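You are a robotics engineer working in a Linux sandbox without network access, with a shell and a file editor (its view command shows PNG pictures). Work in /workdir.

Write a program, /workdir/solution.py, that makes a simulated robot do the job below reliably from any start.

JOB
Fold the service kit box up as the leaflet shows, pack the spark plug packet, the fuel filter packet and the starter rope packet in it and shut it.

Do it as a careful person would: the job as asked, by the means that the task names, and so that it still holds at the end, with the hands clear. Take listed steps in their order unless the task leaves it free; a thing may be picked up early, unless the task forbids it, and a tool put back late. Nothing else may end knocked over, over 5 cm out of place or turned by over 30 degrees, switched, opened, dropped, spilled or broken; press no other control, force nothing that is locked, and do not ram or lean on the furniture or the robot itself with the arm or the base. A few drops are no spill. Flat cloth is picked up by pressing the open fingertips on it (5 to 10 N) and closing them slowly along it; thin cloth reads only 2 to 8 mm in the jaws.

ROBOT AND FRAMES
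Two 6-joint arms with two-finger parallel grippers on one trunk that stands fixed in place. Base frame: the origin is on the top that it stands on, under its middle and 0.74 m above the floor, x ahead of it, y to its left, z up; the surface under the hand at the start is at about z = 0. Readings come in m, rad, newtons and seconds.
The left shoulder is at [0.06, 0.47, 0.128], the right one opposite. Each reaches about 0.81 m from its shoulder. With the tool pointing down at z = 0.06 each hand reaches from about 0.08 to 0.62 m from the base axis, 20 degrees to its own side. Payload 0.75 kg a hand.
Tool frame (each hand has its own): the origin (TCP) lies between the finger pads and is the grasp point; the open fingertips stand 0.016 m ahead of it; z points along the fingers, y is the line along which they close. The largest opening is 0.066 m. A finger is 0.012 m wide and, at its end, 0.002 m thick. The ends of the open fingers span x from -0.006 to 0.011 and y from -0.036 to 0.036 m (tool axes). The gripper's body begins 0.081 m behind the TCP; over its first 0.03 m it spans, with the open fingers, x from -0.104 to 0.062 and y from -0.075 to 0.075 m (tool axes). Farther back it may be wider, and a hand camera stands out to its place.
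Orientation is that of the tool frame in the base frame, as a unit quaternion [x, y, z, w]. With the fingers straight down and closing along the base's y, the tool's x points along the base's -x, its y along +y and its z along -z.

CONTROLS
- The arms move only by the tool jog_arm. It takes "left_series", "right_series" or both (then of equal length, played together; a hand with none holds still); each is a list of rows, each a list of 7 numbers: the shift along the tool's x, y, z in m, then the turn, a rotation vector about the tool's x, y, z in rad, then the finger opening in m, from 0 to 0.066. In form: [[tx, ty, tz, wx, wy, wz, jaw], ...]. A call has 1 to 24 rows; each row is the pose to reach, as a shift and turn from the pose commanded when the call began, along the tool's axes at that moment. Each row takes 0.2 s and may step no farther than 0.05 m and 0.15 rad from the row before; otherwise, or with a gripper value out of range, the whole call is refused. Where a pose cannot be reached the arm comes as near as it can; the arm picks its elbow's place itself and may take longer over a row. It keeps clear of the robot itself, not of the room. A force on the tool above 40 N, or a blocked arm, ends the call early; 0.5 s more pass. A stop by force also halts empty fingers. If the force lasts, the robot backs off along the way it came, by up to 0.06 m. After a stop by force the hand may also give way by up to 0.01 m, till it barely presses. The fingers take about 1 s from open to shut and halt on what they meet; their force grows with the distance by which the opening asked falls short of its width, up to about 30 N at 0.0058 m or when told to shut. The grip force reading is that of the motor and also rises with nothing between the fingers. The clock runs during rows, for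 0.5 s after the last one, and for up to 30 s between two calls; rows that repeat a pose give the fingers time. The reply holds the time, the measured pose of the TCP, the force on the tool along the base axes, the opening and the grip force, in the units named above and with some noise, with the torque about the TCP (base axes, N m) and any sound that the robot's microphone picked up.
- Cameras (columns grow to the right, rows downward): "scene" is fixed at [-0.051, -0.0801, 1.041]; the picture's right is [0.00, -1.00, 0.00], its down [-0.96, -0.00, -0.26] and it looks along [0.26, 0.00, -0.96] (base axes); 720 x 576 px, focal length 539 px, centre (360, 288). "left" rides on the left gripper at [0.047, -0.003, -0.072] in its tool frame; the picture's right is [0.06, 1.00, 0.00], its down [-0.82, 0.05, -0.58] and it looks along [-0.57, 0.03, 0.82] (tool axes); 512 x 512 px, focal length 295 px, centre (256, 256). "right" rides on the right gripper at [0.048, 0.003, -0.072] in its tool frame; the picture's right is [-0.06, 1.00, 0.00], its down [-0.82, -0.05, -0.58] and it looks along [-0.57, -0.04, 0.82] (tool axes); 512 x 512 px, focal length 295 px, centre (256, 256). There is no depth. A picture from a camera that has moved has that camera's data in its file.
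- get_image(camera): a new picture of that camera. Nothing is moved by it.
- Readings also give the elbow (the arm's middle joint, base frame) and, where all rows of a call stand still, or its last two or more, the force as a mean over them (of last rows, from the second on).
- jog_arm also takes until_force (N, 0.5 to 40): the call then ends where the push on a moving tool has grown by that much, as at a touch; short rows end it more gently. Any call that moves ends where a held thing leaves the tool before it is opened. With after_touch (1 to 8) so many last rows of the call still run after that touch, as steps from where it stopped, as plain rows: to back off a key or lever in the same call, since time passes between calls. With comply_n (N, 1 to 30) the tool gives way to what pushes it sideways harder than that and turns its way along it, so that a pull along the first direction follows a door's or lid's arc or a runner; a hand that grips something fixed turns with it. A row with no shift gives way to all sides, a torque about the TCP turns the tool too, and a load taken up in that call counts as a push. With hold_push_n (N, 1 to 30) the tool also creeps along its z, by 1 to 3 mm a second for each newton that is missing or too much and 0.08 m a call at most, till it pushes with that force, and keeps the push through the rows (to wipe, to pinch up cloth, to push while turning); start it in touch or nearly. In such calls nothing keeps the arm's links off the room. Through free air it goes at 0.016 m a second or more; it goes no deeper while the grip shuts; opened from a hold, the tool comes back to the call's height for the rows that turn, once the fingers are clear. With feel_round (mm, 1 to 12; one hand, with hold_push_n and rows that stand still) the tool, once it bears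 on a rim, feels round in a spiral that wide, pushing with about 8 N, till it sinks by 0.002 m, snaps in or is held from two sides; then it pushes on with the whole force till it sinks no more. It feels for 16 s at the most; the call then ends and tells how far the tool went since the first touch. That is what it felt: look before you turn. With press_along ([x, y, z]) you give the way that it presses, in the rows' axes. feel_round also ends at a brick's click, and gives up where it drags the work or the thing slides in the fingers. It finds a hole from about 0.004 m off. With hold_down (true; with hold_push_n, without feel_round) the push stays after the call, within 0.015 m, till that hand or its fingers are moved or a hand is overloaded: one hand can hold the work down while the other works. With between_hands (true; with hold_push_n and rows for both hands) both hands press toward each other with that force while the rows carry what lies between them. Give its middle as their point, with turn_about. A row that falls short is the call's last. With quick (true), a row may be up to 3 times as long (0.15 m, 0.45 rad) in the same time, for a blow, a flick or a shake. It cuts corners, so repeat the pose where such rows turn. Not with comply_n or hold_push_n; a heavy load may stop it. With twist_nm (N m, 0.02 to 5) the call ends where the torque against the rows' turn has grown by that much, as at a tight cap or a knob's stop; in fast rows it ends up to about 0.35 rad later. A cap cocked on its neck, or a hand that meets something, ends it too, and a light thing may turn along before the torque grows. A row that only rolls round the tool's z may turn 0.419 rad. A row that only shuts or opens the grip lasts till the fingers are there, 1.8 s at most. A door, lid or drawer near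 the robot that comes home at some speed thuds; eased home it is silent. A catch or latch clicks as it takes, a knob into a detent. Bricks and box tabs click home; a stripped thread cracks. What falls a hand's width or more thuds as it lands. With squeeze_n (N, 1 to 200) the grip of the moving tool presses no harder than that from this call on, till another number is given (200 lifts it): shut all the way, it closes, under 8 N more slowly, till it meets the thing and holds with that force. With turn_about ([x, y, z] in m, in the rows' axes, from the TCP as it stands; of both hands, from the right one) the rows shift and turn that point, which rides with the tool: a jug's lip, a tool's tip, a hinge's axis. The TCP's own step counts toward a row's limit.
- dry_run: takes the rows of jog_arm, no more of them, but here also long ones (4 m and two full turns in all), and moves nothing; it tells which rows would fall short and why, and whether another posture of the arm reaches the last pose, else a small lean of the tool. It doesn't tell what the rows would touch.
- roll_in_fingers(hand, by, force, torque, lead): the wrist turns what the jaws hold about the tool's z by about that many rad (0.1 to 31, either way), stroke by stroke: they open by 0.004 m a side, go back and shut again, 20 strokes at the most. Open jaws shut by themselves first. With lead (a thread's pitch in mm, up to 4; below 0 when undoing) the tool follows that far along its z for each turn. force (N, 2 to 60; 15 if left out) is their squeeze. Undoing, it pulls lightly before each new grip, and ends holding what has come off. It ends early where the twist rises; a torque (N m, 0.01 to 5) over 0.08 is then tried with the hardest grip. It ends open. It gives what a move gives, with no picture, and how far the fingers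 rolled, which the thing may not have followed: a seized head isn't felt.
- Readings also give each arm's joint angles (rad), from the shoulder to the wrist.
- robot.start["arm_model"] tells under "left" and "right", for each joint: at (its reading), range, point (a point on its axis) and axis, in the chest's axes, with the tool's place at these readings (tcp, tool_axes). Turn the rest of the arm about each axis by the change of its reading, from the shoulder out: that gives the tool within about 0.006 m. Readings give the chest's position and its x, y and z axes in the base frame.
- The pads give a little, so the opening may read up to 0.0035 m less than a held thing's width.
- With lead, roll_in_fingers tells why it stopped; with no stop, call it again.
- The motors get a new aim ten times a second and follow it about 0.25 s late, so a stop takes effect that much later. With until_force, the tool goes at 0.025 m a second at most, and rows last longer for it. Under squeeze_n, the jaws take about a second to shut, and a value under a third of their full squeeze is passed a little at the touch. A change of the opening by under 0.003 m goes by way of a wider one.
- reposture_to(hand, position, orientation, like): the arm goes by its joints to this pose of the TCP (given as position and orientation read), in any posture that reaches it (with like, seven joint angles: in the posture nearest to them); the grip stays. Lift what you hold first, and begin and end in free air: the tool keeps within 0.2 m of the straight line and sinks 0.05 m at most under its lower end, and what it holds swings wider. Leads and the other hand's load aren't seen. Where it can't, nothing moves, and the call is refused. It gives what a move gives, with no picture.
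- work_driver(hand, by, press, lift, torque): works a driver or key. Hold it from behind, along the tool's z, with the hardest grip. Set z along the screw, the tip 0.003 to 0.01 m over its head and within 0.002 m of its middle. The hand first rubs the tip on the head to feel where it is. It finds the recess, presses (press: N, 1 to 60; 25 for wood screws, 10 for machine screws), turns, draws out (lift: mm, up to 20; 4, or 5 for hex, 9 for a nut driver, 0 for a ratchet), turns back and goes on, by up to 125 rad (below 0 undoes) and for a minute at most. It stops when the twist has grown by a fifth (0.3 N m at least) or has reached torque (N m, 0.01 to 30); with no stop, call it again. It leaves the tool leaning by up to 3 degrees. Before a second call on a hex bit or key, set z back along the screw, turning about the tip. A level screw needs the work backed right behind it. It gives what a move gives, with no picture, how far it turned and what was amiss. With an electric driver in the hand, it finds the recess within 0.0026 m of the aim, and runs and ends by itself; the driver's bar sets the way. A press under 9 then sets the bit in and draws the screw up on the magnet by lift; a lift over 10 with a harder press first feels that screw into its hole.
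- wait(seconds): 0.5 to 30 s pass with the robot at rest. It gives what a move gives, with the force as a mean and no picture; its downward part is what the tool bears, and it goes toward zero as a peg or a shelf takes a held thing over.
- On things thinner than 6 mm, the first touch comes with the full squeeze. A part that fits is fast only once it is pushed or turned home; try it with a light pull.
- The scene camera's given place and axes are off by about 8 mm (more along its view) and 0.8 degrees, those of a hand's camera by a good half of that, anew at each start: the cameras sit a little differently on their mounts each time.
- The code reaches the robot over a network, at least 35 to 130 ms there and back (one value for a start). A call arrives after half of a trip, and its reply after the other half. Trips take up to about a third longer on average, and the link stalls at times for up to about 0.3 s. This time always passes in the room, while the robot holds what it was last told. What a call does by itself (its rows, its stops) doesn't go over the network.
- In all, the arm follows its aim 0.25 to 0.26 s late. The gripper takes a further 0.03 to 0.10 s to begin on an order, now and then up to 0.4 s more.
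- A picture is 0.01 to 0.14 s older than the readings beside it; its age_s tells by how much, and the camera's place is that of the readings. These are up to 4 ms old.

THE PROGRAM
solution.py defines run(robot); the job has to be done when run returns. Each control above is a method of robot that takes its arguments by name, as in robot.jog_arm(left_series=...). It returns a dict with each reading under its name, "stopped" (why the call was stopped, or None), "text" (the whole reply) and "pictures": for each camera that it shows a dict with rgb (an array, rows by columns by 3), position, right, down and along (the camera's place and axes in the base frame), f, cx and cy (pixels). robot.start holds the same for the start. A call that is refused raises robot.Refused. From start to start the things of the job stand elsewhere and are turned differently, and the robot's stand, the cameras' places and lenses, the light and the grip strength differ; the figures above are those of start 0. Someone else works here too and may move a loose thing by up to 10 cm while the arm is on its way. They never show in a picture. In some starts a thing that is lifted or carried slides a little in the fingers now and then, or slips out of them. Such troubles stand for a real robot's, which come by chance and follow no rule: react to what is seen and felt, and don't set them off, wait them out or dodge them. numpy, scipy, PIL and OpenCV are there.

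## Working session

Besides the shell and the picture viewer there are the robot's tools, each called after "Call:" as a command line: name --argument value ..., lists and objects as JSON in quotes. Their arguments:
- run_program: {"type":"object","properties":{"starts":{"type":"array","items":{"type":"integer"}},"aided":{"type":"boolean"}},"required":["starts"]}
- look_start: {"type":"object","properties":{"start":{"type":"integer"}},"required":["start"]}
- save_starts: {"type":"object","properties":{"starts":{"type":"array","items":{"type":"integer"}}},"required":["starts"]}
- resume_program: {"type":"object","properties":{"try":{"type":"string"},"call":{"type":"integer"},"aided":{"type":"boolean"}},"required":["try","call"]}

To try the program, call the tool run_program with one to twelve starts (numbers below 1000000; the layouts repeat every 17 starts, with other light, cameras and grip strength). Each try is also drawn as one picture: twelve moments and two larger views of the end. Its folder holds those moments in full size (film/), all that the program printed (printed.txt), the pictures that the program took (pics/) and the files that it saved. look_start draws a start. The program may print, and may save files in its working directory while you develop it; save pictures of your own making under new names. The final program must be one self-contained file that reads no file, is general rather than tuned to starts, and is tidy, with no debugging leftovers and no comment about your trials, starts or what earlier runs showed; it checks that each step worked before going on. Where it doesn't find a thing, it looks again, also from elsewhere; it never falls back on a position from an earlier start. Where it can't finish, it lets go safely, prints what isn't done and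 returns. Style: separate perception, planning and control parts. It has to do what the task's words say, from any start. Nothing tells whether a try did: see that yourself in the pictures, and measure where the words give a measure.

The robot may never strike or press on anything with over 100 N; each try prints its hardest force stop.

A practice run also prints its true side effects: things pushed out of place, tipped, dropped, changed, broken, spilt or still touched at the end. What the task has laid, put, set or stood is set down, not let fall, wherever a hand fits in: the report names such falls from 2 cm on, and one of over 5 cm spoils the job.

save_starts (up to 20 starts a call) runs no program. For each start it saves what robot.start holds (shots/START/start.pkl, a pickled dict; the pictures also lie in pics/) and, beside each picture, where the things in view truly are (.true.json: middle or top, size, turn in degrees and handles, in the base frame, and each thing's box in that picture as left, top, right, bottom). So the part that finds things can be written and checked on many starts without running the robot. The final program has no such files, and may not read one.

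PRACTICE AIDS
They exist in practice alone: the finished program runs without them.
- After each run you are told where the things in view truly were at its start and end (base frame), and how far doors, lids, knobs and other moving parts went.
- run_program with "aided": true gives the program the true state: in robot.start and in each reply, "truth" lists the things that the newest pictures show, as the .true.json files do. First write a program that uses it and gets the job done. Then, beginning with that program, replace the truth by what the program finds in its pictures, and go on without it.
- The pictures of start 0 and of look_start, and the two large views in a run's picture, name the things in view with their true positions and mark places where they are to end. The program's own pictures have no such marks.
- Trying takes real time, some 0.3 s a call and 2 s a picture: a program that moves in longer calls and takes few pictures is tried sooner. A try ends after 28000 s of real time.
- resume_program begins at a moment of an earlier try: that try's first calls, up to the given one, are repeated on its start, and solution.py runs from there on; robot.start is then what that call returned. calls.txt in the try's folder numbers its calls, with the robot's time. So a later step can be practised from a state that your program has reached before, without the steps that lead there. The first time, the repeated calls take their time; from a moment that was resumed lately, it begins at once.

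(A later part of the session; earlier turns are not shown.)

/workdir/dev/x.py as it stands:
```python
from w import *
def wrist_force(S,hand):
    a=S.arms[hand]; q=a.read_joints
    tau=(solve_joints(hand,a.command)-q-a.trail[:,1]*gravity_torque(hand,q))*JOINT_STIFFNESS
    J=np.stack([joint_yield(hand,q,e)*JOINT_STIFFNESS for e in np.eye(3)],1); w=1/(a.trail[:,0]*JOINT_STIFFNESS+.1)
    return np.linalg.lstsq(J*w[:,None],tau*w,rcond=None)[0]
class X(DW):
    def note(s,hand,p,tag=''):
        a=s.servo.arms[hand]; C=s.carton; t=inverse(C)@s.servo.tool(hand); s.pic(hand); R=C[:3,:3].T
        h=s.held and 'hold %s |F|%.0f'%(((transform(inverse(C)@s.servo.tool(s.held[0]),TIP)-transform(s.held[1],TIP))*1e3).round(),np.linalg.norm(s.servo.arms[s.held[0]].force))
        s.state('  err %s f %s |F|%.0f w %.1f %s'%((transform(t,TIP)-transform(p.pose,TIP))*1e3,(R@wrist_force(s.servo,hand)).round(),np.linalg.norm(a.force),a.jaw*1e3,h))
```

```bash
cd /workdir; wc -l src/*.py dev/*.py; cat solution.py
```

```text
   374 src/10_geometry.py
   258 src/20_perception.py
   258 src/30_strokes.py
   328 src/40_planner.py
   196 src/50_servo.py
   160 src/60_job.py
    68 dev/ba.py
     8 dev/bx.py
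    28 dev/cal.py
    16 dev/cg.py
  1574 dev/core.py
   151 dev/ex.py
    17 dev/f2.py
    16 dev/fing.py
    14 dev/fr.py
    47 dev/h.py
    21 dev/kfit.py
    18 dev/kfit2.py
     8 dev/kfit3.py
    24 dev/kfit4.py
    30 dev/kin0.py
    27 dev/kp.py
     9 dev/kp2.py
    12 dev/lg.py
    61 dev/lib0.py
     9 dev/mont.py
    30 dev/ov.py
    17 dev/t_est.py
    19 dev/t_plan.py
    10 dev/t_plan2.py
    44 dev/w.py
    11 dev/x.py
  3863 total
import sys; sys.path.insert(0,'/workdir/dev')
from x import *
class Y(X):
    def _shut(s,hand,legs):
        s.snap('hover'); s.play(hand, legs["reach"])
        s.play(hand, legs["work"], onward=True); s.note(hand,legs['work'][-1])
        s.let_go(); s.note(hand,legs['work'][-1]); s.snap('free')
        for p in legs['tuck']:
            s.play(hand,[p],0.005,onward=True); s.note(hand,p)
        s.play(hand, legs["leave"], onward=True)
def run(robot):
    d=Y(robot,('053_start4',419)); s=d
    d.do(fold_step,'lid'); d.snap()
    d.do(shut_step,'lid'); d.snap()
```

```bash
cd /workdir; cat src/10_geometry.py
```

```text
import itertools
import re
from collections import namedtuple

import cv2
import numpy as np
from scipy.sparse import csgraph, csr_matrix
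from scipy.spatial.distance import cdist
from scipy.spatial.transform import Rotation

# ======================================================================================
# Geometry: poses (4 x 4 matrices), the arms and the carton
# ======================================================================================

EX, EY, EZ = np.eye(3)
HANDS = ("left", "right")
OTHER = {"left": "right", "right": "left"}
DEG = np.pi / 180


def unit(v):
    v = np.asarray(v, float)
    return v / np.maximum(np.linalg.norm(v, axis=-1, keepdims=True), 1e-12)


def rotation(vector):
    angle = max(float(np.dot(vector, vector)) ** 0.5, 1e-12)
    x, y, z = np.divide(vector, angle)
    K = np.array([[0, -z, y], [z, 0, -x], [-y, x, 0]])
    return np.eye(3) + np.sin(angle) * K + (1 - np.cos(angle)) * K @ K


def rotation_vector(matrix):
    return Rotation.from_matrix(matrix).as_rotvec()


def pose(position=(0, 0, 0), axes=np.eye(3)):
    T = np.eye(4)
    T[:3, :3], T[:3, 3] = axes, position
    return T


def inverse(T):
    return pose(-T[:3, :3].T @ T[:3, 3], T[:3, :3].T)


def transform(T, points):
    return np.asarray(points, float) @ T[:3, :3].T + T[:3, 3]


def _about(axis, angle):
    c, s = np.cos(angle), np.sin(angle)
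    i, j = (axis + 1) % 3, (axis + 2) % 3
    R = np.zeros(np.shape(angle) + (3, 3))
    R[..., axis, axis] = 1
    R[..., i, i] = R[..., j, j] = c
    R[..., j, i], R[..., i, j] = s, -s
    return R


def table_pose(x, y, yaw):
    T = np.zeros(np.shape(yaw) + (4, 4))
    T[..., :3, :3], T[..., 0, 3], T[..., 1, 3], T[..., 3, 3] = _about(2, yaw), x, y, 1
    return T


def table_place(T):
    return np.array([T[0, 3], T[1, 3], np.arctan2(T[1, 0], T[0, 0])])


def raised(T, height):
    return pose(height * EZ) @ T


def turn_about(point, vector):
    R = rotation(vector)
    return pose(point - R @ point, R)


def tool_axes(pointing, closing):
    """Tool orientation from the way the fingers point and the line along which they close."""
    z = unit(pointing)
    y = unit(closing - z * (z @ closing))
    return np.column_stack([np.cross(y, z), y, z])


def blend(A, B, t):
    turn = rotation_vector(A[:3, :3].T @ B[:3, :3])
    return pose(A[:3, 3] + t * (B[:3, 3] - A[:3, 3]), A[:3, :3] @ rotation(t * turn))


def wrap(angle):
    return (angle + np.pi) % (2 * np.pi) - np.pi


# ---- arms ----------------------------------------------------------------------------

SHOULDER = {"left": np.array([0.06, 0.47, 0.128]), "right": np.array([0.06, -0.47, 0.128])}
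SENSE = {"left": -1.0, "right": 1.0}
UPPER_ARM, FOREARM, HAND_LENGTH, ELBOW_SET = 0.3059, 0.3, 0.2, 0.1962
JOINT_LOW = np.array([-2.9, -1.7, 0.35, -2.0, 0.3, -2.95])
JOINT_HIGH = np.array([2.9, 1.14, 3.0, 2.0, 2.1, 2.95])
JOINT_STIFFNESS = np.array([155, 260, 230, 55, 62, 30.0])      # N m per rad
JOINT_FRICTION = np.array([0.15, 2.6, 2.0, 0.1, 0.2, 0.05])     # N m, as it shows in the force reading
JAW_OPEN = 0.066
TIP = np.array([0.0035, 0.0, 0.0155])      # middle of the shut fingertips in the tool frame
NO_FORCE = np.zeros(3)

Waypoint = namedtuple("Waypoint", "pose jaw force", defaults=(None, NO_FORCE))


def arm_chain(hand, q):
    """Tool poses, elbows and wrists for joint angles q (..., 6)."""
    q, s = np.asarray(q, float), SENSE[hand]
    waist = _about(2, s * q[..., 0])
    elbow = SHOULDER[hand] + UPPER_ARM * (waist @ _about(1, q[..., 1] + ELBOW_SET))[..., 2]
    forearm = waist @ _about(1, q[..., 1] + q[..., 2])
    wrist = elbow + FOREARM * forearm[..., 2]
    R = forearm @ _about(2, s * q[..., 3]) @ _about(1, q[..., 4]) @ _about(2, s * q[..., 5])
    T = np.zeros(q.shape[:-1] + (4, 4))
    T[..., :3, :3], T[..., :3, 3], T[..., 3, 3] = R, wrist + HAND_LENGTH * R[..., 2], 1
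    return T, elbow, wrist


def forward(hand, q):
    return arm_chain(hand, q)[0]


def solve_joints(hand, T):
    """Joint angles (elbow up, wrist bent forward) for tool poses T (..., 4, 4); a pose out of
    reach gives the stretched arm, which lies outside the joint limits."""
    s, R = SENSE[hand], T[..., :3, :3]
    d = T[..., :3, 3] - HAND_LENGTH * R[..., 2] - SHOULDER[hand]
    yaw = np.arctan2(d[..., 1], d[..., 0])
    cos = np.clip(((d * d).sum(-1) - UPPER_ARM ** 2 - FOREARM ** 2) / (2 * UPPER_ARM * FOREARM), -1, 1)
    bend = np.arccos(cos)
    lift = (np.arctan2(np.hypot(d[..., 0], d[..., 1]), d[..., 2])
            - np.arctan2(FOREARM * np.sin(bend), UPPER_ARM + FOREARM * cos))
    M = np.swapaxes(_about(2, yaw) @ _about(1, lift + bend), -1, -2) @ R
    return np.stack([s * yaw, lift - ELBOW_SET, bend + ELBOW_SET, s * np.arctan2(M[..., 1, 2], M[..., 0, 2]),
                     np.arccos(np.clip(M[..., 2, 2], -1, 1)), s * np.arctan2(M[..., 2, 1], -M[..., 2, 0])], -1)


def joint_margin(q):
    return np.minimum(q - JOINT_LOW, JOINT_HIGH - q).min(-1)


def joint_axes(hand, q):
    """Direction of each joint's axis and a point on it."""
    (T, elbow, wrist), s = arm_chain(hand, q), SENSE[hand]
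    waist = _about(2, s * q[0])
    forearm = waist @ _about(1, q[1] + q[2])
    axes = [s * EZ, waist[:, 1], waist[:, 1], s * forearm[:, 2], (forearm @ _about(2, s * q[3]))[:, 1], s * T[:3, 2]]
    return np.array(axes), np.array([SHOULDER[hand], SHOULDER[hand], elbow, wrist, wrist, wrist])


def gravity_torque(hand, q):
    (T, elbow, wrist), (axes, points) = arm_chain(hand, q), joint_axes(hand, q)
    links = [(0.8, 0.35 * SHOULDER[hand] + 0.65 * elbow, 2), (0.75, 0.4 * elbow + 0.6 * wrist, 3),
             (0.65, wrist + T[:3, :3] @ [-0.01, 0, 0.085], 6)]
    torque = np.zeros(6)
    for mass, centre, n in links:
        torque[:n] += (np.cross(centre - points[:n], -9.81 * mass * EZ) * axes[:n]).sum(1)
    return torque


def joint_yield(hand, q, force):
    """How far the joints give way when the fingertips exert force."""
    axes, points = joint_axes(hand, q)
    return np.cross(axes, transform(forward(hand, q), TIP) - points) @ force / JOINT_STIFFNESS


def bracing(force):
    """The force of the hand that holds the carton down while the other exerts force; the table's friction helps it."""
    return np.r_[-0.6 * force[:2], -16.0 - 0.6 * max(force[2], 0)]


def friction_force(hand, q, heading):
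    """What the joints' friction adds to the force that the arm believes it exerts."""
    axes, points = joint_axes(hand, q)
    return np.linalg.solve(np.hstack([np.cross(axes, forward(hand, q)[:3, 3] - points), axes]), JOINT_FRICTION * heading)[:3]


def push_reading(hand, q, force):
    """About what the arm reads while it builds up force against the friction of its shoulder and elbow; q is (..., 6)."""
    T, elbow, wrist = arm_chain(hand, q)
    axis = unit(np.cross(EZ, wrist - SHOULDER[hand]))
    a, b = (JOINT_FRICTION[j] * np.sign((np.cross(axis, T[..., :3, 3] - joint) * force).sum(-1, keepdims=True))
            for j, joint in ((1, SHOULDER[hand]), (2, elbow)))
    friction = (a * (wrist - elbow) - b * (wrist - SHOULDER[hand])) / (UPPER_ARM * FOREARM * np.sin(q[..., 2:3] - ELBOW_SET) + 1e-6)
    return np.linalg.norm(force + friction, axis=-1)


def fingertip(side, jaw):
    """Middle of one fingertip's inner edge in the tool frame; side 0 gives the point between both."""
    return TIP + side * jaw / 2 * EY


def tool_at(point, axes, tool_point=TIP):
    """The tool pose that puts tool_point on point."""
    return pose(np.asarray(point, float) - axes @ tool_point, axes)


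# Balls that enclose the robot: x, y, z in the tool frame and radius, in mm.
_FINGER = np.array([(3.5, 2, 10, 5.5), (3.5, 3.5, 0, 8), (3.5, 6, -15, 11), (3.5, 9, -34, 15), (3.5, 13, -55, 19),
                    (0, 21, -72, 20)])
_PALM = np.array([(0, y, -93, 29) for y in (-50, -25, 0, 25, 50)]
                 + [(47, 0, -72, 22), (-82, 0, -108, 31), (-48, 0, -112, 28), (0, 0, -130, 36), (0, 0, -168, 36), (0, 0, -200, 40)])
GRIPPER_BALLS = np.vstack([np.stack([_FINGER, _FINGER * [1, -1, 1, 1]], 1).reshape(-1, 4), _PALM]) / 1000
JAW_TRAVEL = np.outer([0.5, -0.5] * len(_FINGER) + [0] * len(_PALM), EY)
ABOVE_TIPS, ABOVE_FINGERS = slice(4, None), slice(2 * len(_FINGER), None)


def balls_of(centres, radius):
    return np.concatenate([centres, np.broadcast_to(radius, np.shape(centres)[:-1])[..., None]], -1)


def gripper_balls(T, jaw):
    local = GRIPPER_BALLS[:, :3] + np.asarray(jaw, float)[..., None, None] * JAW_TRAVEL
    return balls_of(local @ np.swapaxes(T[..., :3, :3], -1, -2) + T[..., None, :3, 3], GRIPPER_BALLS[:, 3])


def arm_balls(hand, q, jaw):
    T, elbow, wrist = arm_chain(hand, q)
    links = [wrist + t * (elbow - wrist) for t in (0.17, 0.34, 0.5, 0.67, 0.84, 1)]
    links += [elbow + t * (SHOULDER[hand] - elbow) for t in (0.2, 0.4)]
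    return np.concatenate([gripper_balls(T, jaw), balls_of(np.stack(links, -2), 0.045)], -2)


def gap_between(balls, others):
    """Least gap between each group of balls (..., n, 4) and the others (m, 4)."""
    others = np.reshape(others, (-1, 4))
    if not len(others):
        return np.ones(balls.shape[:-2])
    parts = np.array_split(balls.reshape(-1, 4), 1 + balls.size * len(others) // 4000000)
    gaps = np.concatenate([(cdist(part[:, :3], others[:, :3]) - others[:, 3]).min(1) - part[:, 3] for part in parts])
    return gaps.reshape(balls.shape[:-1]).min(-1)


# ---- carton --------------------------------------------------------------------------
# Carton frame: origin on the table under the middle of the floor, x across, y towards the lid.

CARD = 0.003
HALF_WIDTH, HALF_DEPTH, RIM = 0.0965, 0.0616, 0.050
EAR_HINGE, WING_HINGE, LID_HINGE, FLAP_HINGE = 0.0584, 0.092, 0.1085, 0.2216

Panel = namedtuple("Panel", "parent hinge outward outline cut")


def _panel(parent, hinge, outward, corners, creases, mirror=1):
    """corners run anticlockwise, in mm on the flat blank; creases numbers the sides that are not cut."""
    outline = np.array(corners, float) * [mirror, 1] / 1000
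    cut = [(outline[i], outline[(i + 1) % len(outline)])[::mirror] for i in range(len(outline)) if i not in creases]
    return Panel(parent, np.array([hinge[0] * mirror, hinge[1], CARD / 2]),
                 np.array([outward[0] * mirror, outward[1], 0.0]), outline[::mirror], cut)


def _both_halves(corners):
    return corners + [(-x, y) for x, y in corners[::-1]]


def _blank():
    floor = _panel(None, (0, 0), (0, 1), _both_halves([(96.5, -61.6), (96.5, 61.6)]), range(4))
    for x0, x1 in ((0.035, 0.0715), (-0.0715, -0.035)):
        slot = np.array([(x0, -0.0528), (x1, -0.0528), (x1, -0.0571), (x0, -0.0571)])
        floor.cut.extend(zip(slot, np.roll(slot, -1, 0)))
    panels = {
        "floor": floor,
        "front wall": _panel("floor", (0, -HALF_DEPTH), (0, -1), _both_halves([(98.2, -109.2), (98.2, -61.6)]), (1, 3)),
        "wall top": _panel("front wall", (0, -0.1087), (0, -1), _both_halves([(93.9, -115.6), (94.3, -109.2)]), (1, 3)),
        "inner wall": _panel("wall top", (0, -0.1156), (0, -1), _both_halves(
            [(36.2, -160.8), (37.2, -163.8), (69.4, -163.8), (70.4, -160.8), (91.2, -160.8), (93.9, -115.6)]), (5,)),
        "back wall": _panel("floor", (0, HALF_DEPTH), (0, 1), _both_halves([(96.9, 61.6), (96.9, 108.5)]), (1, 3)),
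        "lid": _panel("back wall", (0, LID_HINGE), (0, 1), _both_halves([(93, 108.5), (93, 222.5)]), range(4)),
        "flap": _panel("lid", (0, FLAP_HINGE), (0, 1), _both_halves([(87.5, 222.5), (75.9, 261.8)]), (3,)),
    }
    for name, s in (("left", -1), ("right", 1)):
        side = name + " side"
        panels[side] = _panel("floor", (HALF_WIDTH, 0), (1, 0),
                              [(96.5, -58.4), (143.9, -58.4), (143.9, 58.4), (96.5, 58.4)], (0, 2, 3), s)
        panels[name + " front ear"] = _panel(
            side, (0.121, -EAR_HINGE), (0, -1),
            [(99.9, -58.4), (99.9, -118.3), (131.9, -118.3), (142, -98.2), (142, -58.4)], (4,), s)
        panels[name + " back ear"] = _panel(
            side, (0.121, EAR_HINGE), (0, 1), [(99.9, 58.4), (142, 58.4), (142, 93.3), (132, 113.4), (99.9, 113.4)], (0,), s)
        panels[name + " wing"] = _panel(
            "lid", (WING_HINGE, 0.165), (1, 0), [(93, 115.5), (102.5, 117.7), (114.8, 129.4), (123.8, 143.3),
                                                 (131.5, 158.6), (131.5, 200.9), (93, 216)], (6,), s)
    return panels


PANELS = _blank()
FLAT = {name: 0.0 for name in PANELS}
HINGE_AXES = {name: np.cross(panel.outward, EZ) for name, panel in PANELS.items()}


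def panel_pose(angles, name):
    """The pose that takes a panel's points from the flat blank to their folded places."""
    panel = PANELS[name]
    if panel.parent is None:
        return np.eye(4)
    return panel_pose(angles, panel.parent) @ turn_about(panel.hinge, angles[name] * HINGE_AXES[name])


def panel_poses(angles):
    return {name: panel_pose(angles, name) for name in PANELS}


def inside_outline(outline, points):
    """Which of the points (..., 2) lie in the polygon."""
    a, b = outline, np.roll(outline, -1, 0)
    x, y = points[..., 0, None], points[..., 1, None]
    crossing = a[:, 0] + (y - a[:, 1]) * (b[:, 0] - a[:, 0]) / np.where(b[:, 1] == a[:, 1], 1, b[:, 1] - a[:, 1])
    return (((a[:, 1] > y) != (b[:, 1] > y)) & (x < crossing)).sum(-1) % 2 == 1


def along_segments(segments, spacing):
    """Evenly spread points on line segments, with the direction of the segment at each."""
    points, directions = [], []
    for a, b in segments:
        n = max(1, int(np.linalg.norm(b - a) / spacing))
        points.append(a + np.outer(np.arange(1, n + 1) / (n + 1), b - a))
        directions.append(np.tile(unit(b - a), (n, 1)))
    return np.vstack(points), np.vstack(directions)


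def lifted(points, z):
    return np.concatenate([points, np.full(np.shape(points)[:-1] + (1,), z)], -1)


def _face_points(outline, spacing):
    low, high = outline.min(0), outline.max(0)
    counts = np.maximum(np.round((high - low) / spacing), 1).astype(int)
    grid = np.stack(np.meshgrid(*[(np.arange(n) + 0.5) / n for n in counts]), -1).reshape(-1, 2)
    points = low + grid * (high - low)
    return points[inside_outline(outline, points)]


CUT_EDGES = {name: along_segments(panel.cut, 0.003) for name, panel in PANELS.items() if panel.cut}
FACE_POINTS = {name: _face_points(panel.outline, 0.012) for name, panel in PANELS.items()}
RIM_POINTS = {name: np.vstack([panel.outline, along_segments(zip(panel.outline, np.roll(panel.outline, -1, 0)), 0.012)[0]])
              for name, panel in PANELS.items()}


def carton_balls(angles, names=PANELS, table=np.eye(4)):
    """Small balls all over those parts of the named panels that stand above the table."""
    poses = panel_poses(angles)
    points = np.vstack([np.zeros((0, 3))] + [transform(poses[name], lifted(np.vstack([RIM_POINTS[name], FACE_POINTS[name]]), CARD / 2))
                                             for name in names])
    return balls_of(transform(table, points[points[:, 2] > 2 * CARD]), CARD / 2)


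def carton_rim(angles):
    poses = panel_poses(angles)
    return np.vstack([transform(poses[name], lifted(RIM_POINTS[name], CARD / 2)) for name in PANELS])


# A crease is a spring up to its elastic range. Beyond, it folds under a steady moment and keeps part of the fold.
CREASE_MOMENT, CREASE_RANGE, CREASE_SET = 1.8, 14.5 * DEG, 0.585      # the moment in N m per m of crease


def rest_after(fold):
    return max(0.0, CREASE_SET * (fold - CREASE_RANGE))


def crease_moment(name, angle, rest):
    length, farthest = np.ptp(PANELS[name].outline @ HINGE_AXES[name][:2]), CREASE_RANGE + max(rest, 0) / CREASE_SET
    return CREASE_MOMENT * length * np.clip((angle - rest) / (farthest - rest), -1, 1)


# ---- other things --------------------------------------------------------------------

PACKETS = {"starter rope": (0.056, 0.046, 0.018), "fuel filter": (0.046, 0.030, 0.020), "spark plug": (0.075, 0.022, 0.020)}
LEAFLET = (0.420, 0.193, 0.265)      # a board that leans back along its own y
```

```bash
cd /workdir; cat src/30_strokes.py
```

```text
# ======================================================================================
# Planning: strokes, the tool paths that fold the carton (all in the carton's frame)
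# ======================================================================================

Stroke = namedtuple("Stroke", "legs cost")       # legs: {name: waypoints}, in the order of play
# hold_points: where the other hand may press meanwhile; shapes: the fold angles on the way, last the angles at rest
Step = namedtuple("Step", "kind panel strokes hold_points shapes touched")

TILTS = ((0, 0), (18, 0.1), (-18, 0.1), (33, 0.25), (-33, 0.25))      # sideways tilt of the tool in degrees, and its cost
FRONT = ("front wall", "wall top", "inner wall")
SIDES = {"left": -1, "right": 1}


def placed(T, waypoints):
    return [Waypoint(T @ point.pose, point.jaw, T[:3, :3] @ point.force) for point in waypoints]


def leaning(inward, lean, roll, tilt):
    """Tool axes that close along inward, lean back from it and tilt to the side; roll says which finger is inside."""
    return tool_axes(rotation(inward * tilt) @ (inward * np.sin(lean) - EZ * np.cos(lean)), roll * inward)


def tip_drop(axes):
    """How far the lowest corner of a fingertip lies under the middle of its inner edge."""
    return 0.005 * abs(axes[2, 0]) + 0.002 * abs(axes[2, 1])


def front_angles(wall, rolled):
    """Fold angles from those, in degrees, of the front wall and of the two creases above it together;
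    of these two, the lower one takes the fold first."""
    lower = min(max(rolled / 2, rolled - 20), 90)
    return dict(zip(FRONT, np.array([wall, lower, rolled - lower]) * DEG))


def at_rest(angles, folds):
    return {**angles, **{name: max(angles[name], rest_after(fold)) for name, fold in folds.items()}}


def folding_force(angles, folds, point):
    """The force at point that holds the creases at these folds."""
    levers, moments = [], []
    for name, fold in folds.items():
        T = panel_pose({**angles, **folds}, name)
        levers.append(np.cross(T[:3, :3] @ HINGE_AXES[name], point - transform(T, PANELS[name].hinge)))
        ears = np.interp(fold, [132 * DEG, 150 * DEG], [0, 0.2]) * name.endswith("side")      # they bear on the floor
        moments.append(crease_moment(name, fold, angles[name]) + ears)
    return np.linalg.lstsq(np.array(levers), np.array(moments), rcond=0.25)[0]


def lift_stroke(name, hinge, length, end, roll, tilt):
    """Lift a panel off the table by friction: the outer fingertip is pushed against its edge and rises."""
    out, (jaw, over) = PANELS[name].outward, (JAW_OPEN, 0.06) if name == "lid" else (0.036, 0.035)
    axes = leaning(-out, 14 * DEG, roll, tilt)

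    def at(radius, angle=0.0, height=0.0, push=0.0, down=0.0):
        spoke = out * np.cos(angle) + EZ * np.sin(angle)
        point = hinge * [1, 1, 0] + radius * spoke + (height + tip_drop(axes)) * EZ
        force = np.cross(HINGE_AXES[name], spoke) * crease_moment(name, angle, 0) / length - push * spoke - down * EZ
        return Waypoint(tool_at(point, axes, fingertip(-roll, jaw)), jaw, force)

    clear, touching, push = length + 0.004, length - 0.002, 9 if name == "lid" else max(13, 2.2 * crease_moment(name, end, 0) / length)
    return {"hover": [at(length + 0.012, height=over)._replace(jaw=JAW_OPEN)],
            "reach": [at(length + 0.008, height=0.006), at(clear), at(clear, down=4), at(clear, push=4, down=3),
                      at(touching, push=5, down=3), at(touching, push=push, down=2)],
            "work": [at(touching, angle, push=push) for angle in np.r_[np.array([1, 2.5, 4, 6]) * DEG, np.arange(8 * DEG, end, 2.5 * DEG)]],
            "leave": [at(length + 0.012, 0.8 * end), at(length + 0.012, 0.8 * end, 0.03)]}


def behind(angles, folds, name, edge, depth, lean):
    """Where a leaning fingertip is that bears on a panel's outer face, that deep below the point edge."""
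    overhang = max(0.0, np.pi / 2 - lean - sum(folds.values()))
    point = edge - depth * (PANELS[name].outward * np.cos(overhang) + EZ * np.sin(overhang))
    point = transform(panel_pose({**angles, **folds}, name), point)
    return np.r_[point[:2], max(point[2], 0.003)]


def fold_stroke(angles, name, edge, schedule, lean, roll, tilt):
    """Fold a lifted panel through the schedule of folds, with the outer finger behind the point edge."""
    out, (depth, narrow) = PANELS[name].outward, (0.026, JAW_OPEN) if name == "lid" else (0.011, 0.03)
    axes = leaning(-out, lean, roll, tilt)

    def tip(folds):
        return behind(angles, folds, name, edge, depth, lean)

    def at(point, jaw, force=NO_FORCE):
        return Waypoint(tool_at(point + (tip_drop(axes) - 0.001) * EZ, axes, fingertip(-roll, jaw)), jaw, force)

    first, last = tip({part: angles[part] for part in schedule[0]}), tip(schedule[-1])
    fold = [at(tip(folds), np.interp(sum(folds.values()), [50 * DEG, 100 * DEG], [JAW_OPEN, narrow]),
               folding_force(angles, folds, tip(folds))) for folds in schedule]
    back = [at(tip(folds), narrow) for folds in schedule[::-2] if sum(folds.values()) > 0.56 * sum(schedule[-1].values())]
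    clear = np.r_[first[:2], max(last[2] + 0.03, 0.075)]
    return {"hover": [at(first + 0.02 * out + 0.045 * EZ, JAW_OPEN)],
            "reach": [at(first + 0.016 * out + 0.004 * EZ, JAW_OPEN), at(first + 0.004 * out, JAW_OPEN)],
            "work": fold,
            "back": back,
            "leave": [at(clear, max(narrow, 0.04)), at(clear + 0.01 * out + 0.02 * EZ, JAW_OPEN)]}


def ear_stroke(angles, name, roll, tilt):
    """Pinch an ear from above, turn it about its crease well past square, and let it spring back."""
    ear, side = PANELS[name], PANELS[name].parent
    up = PANELS[side].outward
    grasp = ear.hinge * [0, 1, 1] + up * (HALF_WIDTH + 0.027) + 0.044 * ear.outward

    def at(side_angle, ear_angle, jaw, back=0.0):
        T = panel_pose({**angles, side: side_angle, name: ear_angle}, name)
        axes = tool_axes(rotation(EZ * tilt) @ -up, roll * EZ)
        return Waypoint(T @ tool_at(grasp + back * up, axes), jaw)

    start, stand, square, end = angles[name], angles[side], 90 * DEG, 165 * DEG
    return {"hover": [at(stand, start, JAW_OPEN, 0.05)],
            "reach": [at(stand, start, 0.04)],
            "work": [at(np.interp(k, [0, 4], [stand, square]), e, 0.0) for k, e in enumerate(np.linspace(start, end, 14))],
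            "back": [at(square, e, 0.0) for e in np.linspace(end, 95 * DEG, 6)[1:]],
            "leave": [at(square, 90 * DEG, 0.025), at(square, 90 * DEG, 0.025, 0.05)]}


def roll_stroke(angles, x, roll, tilt):
    """Roll the inner wall over with the inner fingertip while the outer one backs the front wall, and pinch it home."""
    contact, backing = np.array([x, -0.1476, 0]), -HALF_DEPTH - CARD / 2

    def at(wall, rolled, lean, forward=0, down=0, away=0.0):
        T = panel_pose({**angles, **front_angles(wall, rolled)}, "inner wall")
        point = transform(T, contact - away * EZ)
        jaw = max(point[1] - backing, 0.04 * (rolled < 110)) / np.cos(lean * DEG)
        return Waypoint(tool_at(point, leaning(EY, lean * DEG, roll, tilt), fingertip(roll, jaw)), jaw - 0.002, np.array([0, forward, -down]))

    wall, rolled = angles["front wall"] / DEG, (angles["wall top"] + angles["inner wall"]) / DEG
    rising = [at(wall + t * (88 - wall), rolled + t * (max(rolled, 92) - rolled), 32, 4 * t, 5 * t) for t in np.linspace(0, 1, 7)]
    near, home = at(wall, rolled, 32, away=0.008), at(90, 180, 0)
    return {"hover": [Waypoint(pose([0, -0.02, 0.035]) @ near.pose, JAW_OPEN)],
            "reach": [near],
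            "work": rising + [at(*state) for state in ((88, 110, 22, 5, 8), (88, 125, 13, 4, 9), (88, 140, 6, 3, 8),
                                                       (89, 155, 0, 2, 6), (89, 168, 0, 0, 4), (90, 180, 0, 0, 2))],
            "leave": [home._replace(jaw=0.03), Waypoint(raised(home.pose, 0.065), 0.03)]}


def shut_stroke(angles, x, lean, roll, tilt):
    """Bring the lid over with the outer finger, tuck the flap in with the inner one, and press the lid down."""
    edge, axes = np.array([x, FLAP_HINGE, 0]), leaning(-EY, lean, roll, tilt)

    def at(wall, lid, flap=None, away=0.0, press=0.0):
        folds, depth = {"back wall": wall * DEG, "lid": lid * DEG}, np.interp(wall + lid, [50, 100], [0.02, 0.042])
        point, rise = behind(angles, folds, "lid", edge, depth, lean), (180 - wall - lid) * DEG - lean
        jaw = JAW_OPEN if flap is None else 0.002 + depth * (np.cos(rise) + np.sin(rise) / np.tan(flap * DEG - rise))
        force = (folding_force(angles, {"back wall": wall * DEG}, point) if wall < 90 else
                 folding_force({**angles, "back wall": wall * DEG}, {"lid": lid * DEG}, point) - press * EZ)
        return Waypoint(tool_at(point + away * EY + (tip_drop(axes) - 0.001) * EZ, axes, fingertip(-roll, jaw)), jaw, force)

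    wall, lid = angles["back wall"] / DEG, angles["lid"] / DEG
    near, down = at(wall, lid, away=0.015), at(91, 89, 90, press=8)
    return {"hover": [Waypoint(raised(near.pose, 0.075), JAW_OPEN)],
            "reach": [near],
            "work": ([at(wall, lid)] + [at(a, lid + 6) for a in np.linspace(wall, 91, 6)[1:]]
                     + [at(91, a) for a in np.linspace(lid + 6, max(lid + 6, 44), 6)[1:]]),
            "tuck": [at(92, 52), at(92, 58, 88), at(92, 61, 105), at(92, 64, 118), at(92, 70, 118), at(92, 76, 110), at(91, 82, 90), down],
            "leave": [down._replace(force=NO_FORCE), Waypoint(raised(down.pose, 0.05), JAW_OPEN)]}


def _points(xs, ys):
    """A grid of points on the card as it lies on the table, from mm."""
    return lifted(np.array(list(itertools.product(xs, ys))) / 1000, CARD)


def _family(name):
    return {name}.union(*(_family(child) for child, panel in PANELS.items() if panel.parent == name))


def _flap_site(name):
    """Hinge point, length, places along the edge to work at, and hold points for a panel that starts on the table."""
    if name == "inner wall":
        return np.array([0, -0.112, 0]), 0.0488, (0, -0.022, 0.022), _points((-45, 0, 45), (-10, 25))
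    hinge, s = PANELS[name].hinge, PANELS[name].outward[0]
    if name == "lid":
        return hinge, FLAP_HINGE + CARD / 2 - LID_HINGE, (0, -0.04, 0.04), _points((-45, 0, 45), (-15, 20))
    if name == "flap":
        return hinge, 0.0402, (0, -0.045, 0.045), _points((-70, -35, 0, 35, 70), (168,))
    if name.endswith("wing"):
        return hinge + 0.015 * EY, 0.0395, (0,), _points((0, -35 * s, -65 * s), (140, 190))
    return hinge, 0.0474, (0, -0.03, 0.03), _points((-10 * s, -45 * s), (-35, 0, 35))


def lift_step(angles, name):
    hinge, length, places, holds = _flap_site(name)
    end = (46 if name in ("inner wall", "flap") else 40) * DEG
    folds = front_angles(0, end / DEG) if name == "inner wall" else {name: end}
    strokes = [Stroke(lift_stroke(name, hinge + along * HINGE_AXES[name], length, end, roll, tilt * DEG), cost + abs(along))
               for along in places for roll in (1, -1) for tilt, cost in TILTS]
    return Step("lift", name, strokes, holds, [angles, {**angles, **folds}, at_rest(angles, folds)], _family(name) | set(folds))


def fold_step(angles, name):
    (hinge, length, places, holds), out = _flap_site(name), PANELS[name].outward
    if name == "inner wall":
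        wall, rolled = angles["front wall"] / DEG, (angles["wall top"] + angles["inner wall"]) / DEG
        schedule = [front_angles(max(wall, a), max(rolled, b)) for a, b in
                    [(0, 0)] + [(a, 22) for a in range(10, 91, 10)] + [(91, b) for b in (36, 50, 64, 78, 92, 104)]]
    elif name == "lid":
        schedule = [{"back wall": wall, "lid": angles["lid"] + bend * DEG} for wall, bend in
                    zip(np.linspace(angles["back wall"], 92 * DEG, 13), [0] + [8] * 10 + [12, 20])]
    else:
        end = 162 if name.endswith("side") else 170
        schedule = [{name: a} for a in np.linspace(angles[name], end * DEG, 13)]
    edge = hinge * [1, 1, 0] + length * out
    strokes = [Stroke(fold_stroke(angles, name, edge + along * HINGE_AXES[name], schedule, lean * DEG, roll, tilt * DEG),
                      cost + abs(along) + (lean - 32) / 200)
               for along in places for lean in (32, 45) for roll in (1, -1) for tilt, cost in TILTS[:3]]
    shapes = [{**angles, **folds} for folds in schedule[::3]] + [at_rest(angles, schedule[-1])]
    return Step("fold", name, strokes, holds, shapes, _family(name) | set(schedule[0]))


def ear_step(angles, name):
    s, side = PANELS[PANELS[name].parent].outward[0], PANELS[name].parent
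    holds = np.vstack([_points((-10 * s, -45 * s), (-30, 0, 30)), _points((-50, 0, 50), (-135, -88, 88, 140, 190))])
    strokes = [Stroke(ear_stroke(angles, name, roll, tilt * DEG), cost) for roll in (1, -1) for tilt, cost in TILTS]
    shapes = [{**angles, name: a} for a in np.r_[np.linspace(angles[name], 165 * DEG, 6), 84 * DEG]]
    return Step("ear", name, strokes, holds, shapes, {name, side})


def roll_step(angles, name):
    strokes = [Stroke(roll_stroke(angles, x, roll, tilt * DEG), cost + abs(x))
               for x in (0, -0.015, 0.015) for roll in (1, -1) for tilt, cost in TILTS]
    shapes = [angles] + [{**angles, **front_angles(wall, rolled)} for wall, rolled in ((66, 72), (88, 92), (88, 140), (90, 180))]
    shapes.append({**angles, **front_angles(90, 180), **{part: 88 * DEG for part in PANELS if part.endswith(("side", "front ear"))}})
    return Step("roll", name, strokes, _points((-50, -20, 20, 50), (10, 25)), shapes,
                set(FRONT) | {"left front ear", "right front ear"})


def shut_step(angles, name):
    strokes = [Stroke(shut_stroke(angles, x, lean * DEG, roll, tilt * DEG), cost + abs(x) + abs(lean) / 150)
               for x in (0, -0.03, 0.03) for lean in (0, -15) for roll in (1, -1) for tilt, cost in TILTS[:3]]
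    shapes = [angles, {**angles, "back wall": angles["back wall"] / 2 + 45 * DEG}]
    shapes += [{**angles, "back wall": 90 * DEG, "lid": max(a * DEG, angles["lid"])} for a in (0, 22, 44, 90)]
    return Step("shut", name, strokes, _points((-30, 0, 30), (-58,)) + (RIM - CARD) * EZ, shapes, _family("back wall"))


Handle = namedtuple("Handle", "hover grip pinch cost")


def handles(angles):
    """Ways to slide the carton: both fingertips pressed on a small flat panel, or a pinch on a side wall."""
    found, lid_flat = [], angles["back wall"] + angles["lid"] < 3 * DEG
    for side, s in SIDES.items():
        spots = [((0.107, -0.087), 0), ((0.107, 0.086), 0)] if abs(angles[side + " side"]) < 3 * DEG else []
        spots += [((0.122, 0.177), 0.3)] if lid_flat and angles[side + " wing"] < 3 * DEG else []
        for ((x, y), cost), roll, (tilt, extra) in itertools.product(spots, (1, -1), TILTS):
            axes = leaning(EY, 0, roll, tilt * DEG)
            T = tool_at([s * x, y, CARD + tip_drop(axes)], axes)
            found.append(Handle(Waypoint(raised(T, 0.04), JAW_OPEN), Waypoint(T, 0.044, -14 * EZ), False, cost + extra))
        for y, roll, (tilt, extra) in itertools.product((0, -0.025, 0.025) * int(angles[side + " side"] > 55 * DEG), (1, -1), TILTS):
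            wall = panel_pose(angles, side + " side")
            axes = tool_axes(rotation(EZ * tilt * DEG) @ (-s * EX), roll * EZ)
            hover, grip = (wall @ tool_at([s * (HALF_WIDTH + height), y, CARD / 2], axes) for height in (0.08, 0.025))
            found.append(Handle(Waypoint(hover, 0.045), Waypoint(grip, 0.03), True, extra + 4 * abs(y)))
    return found
```

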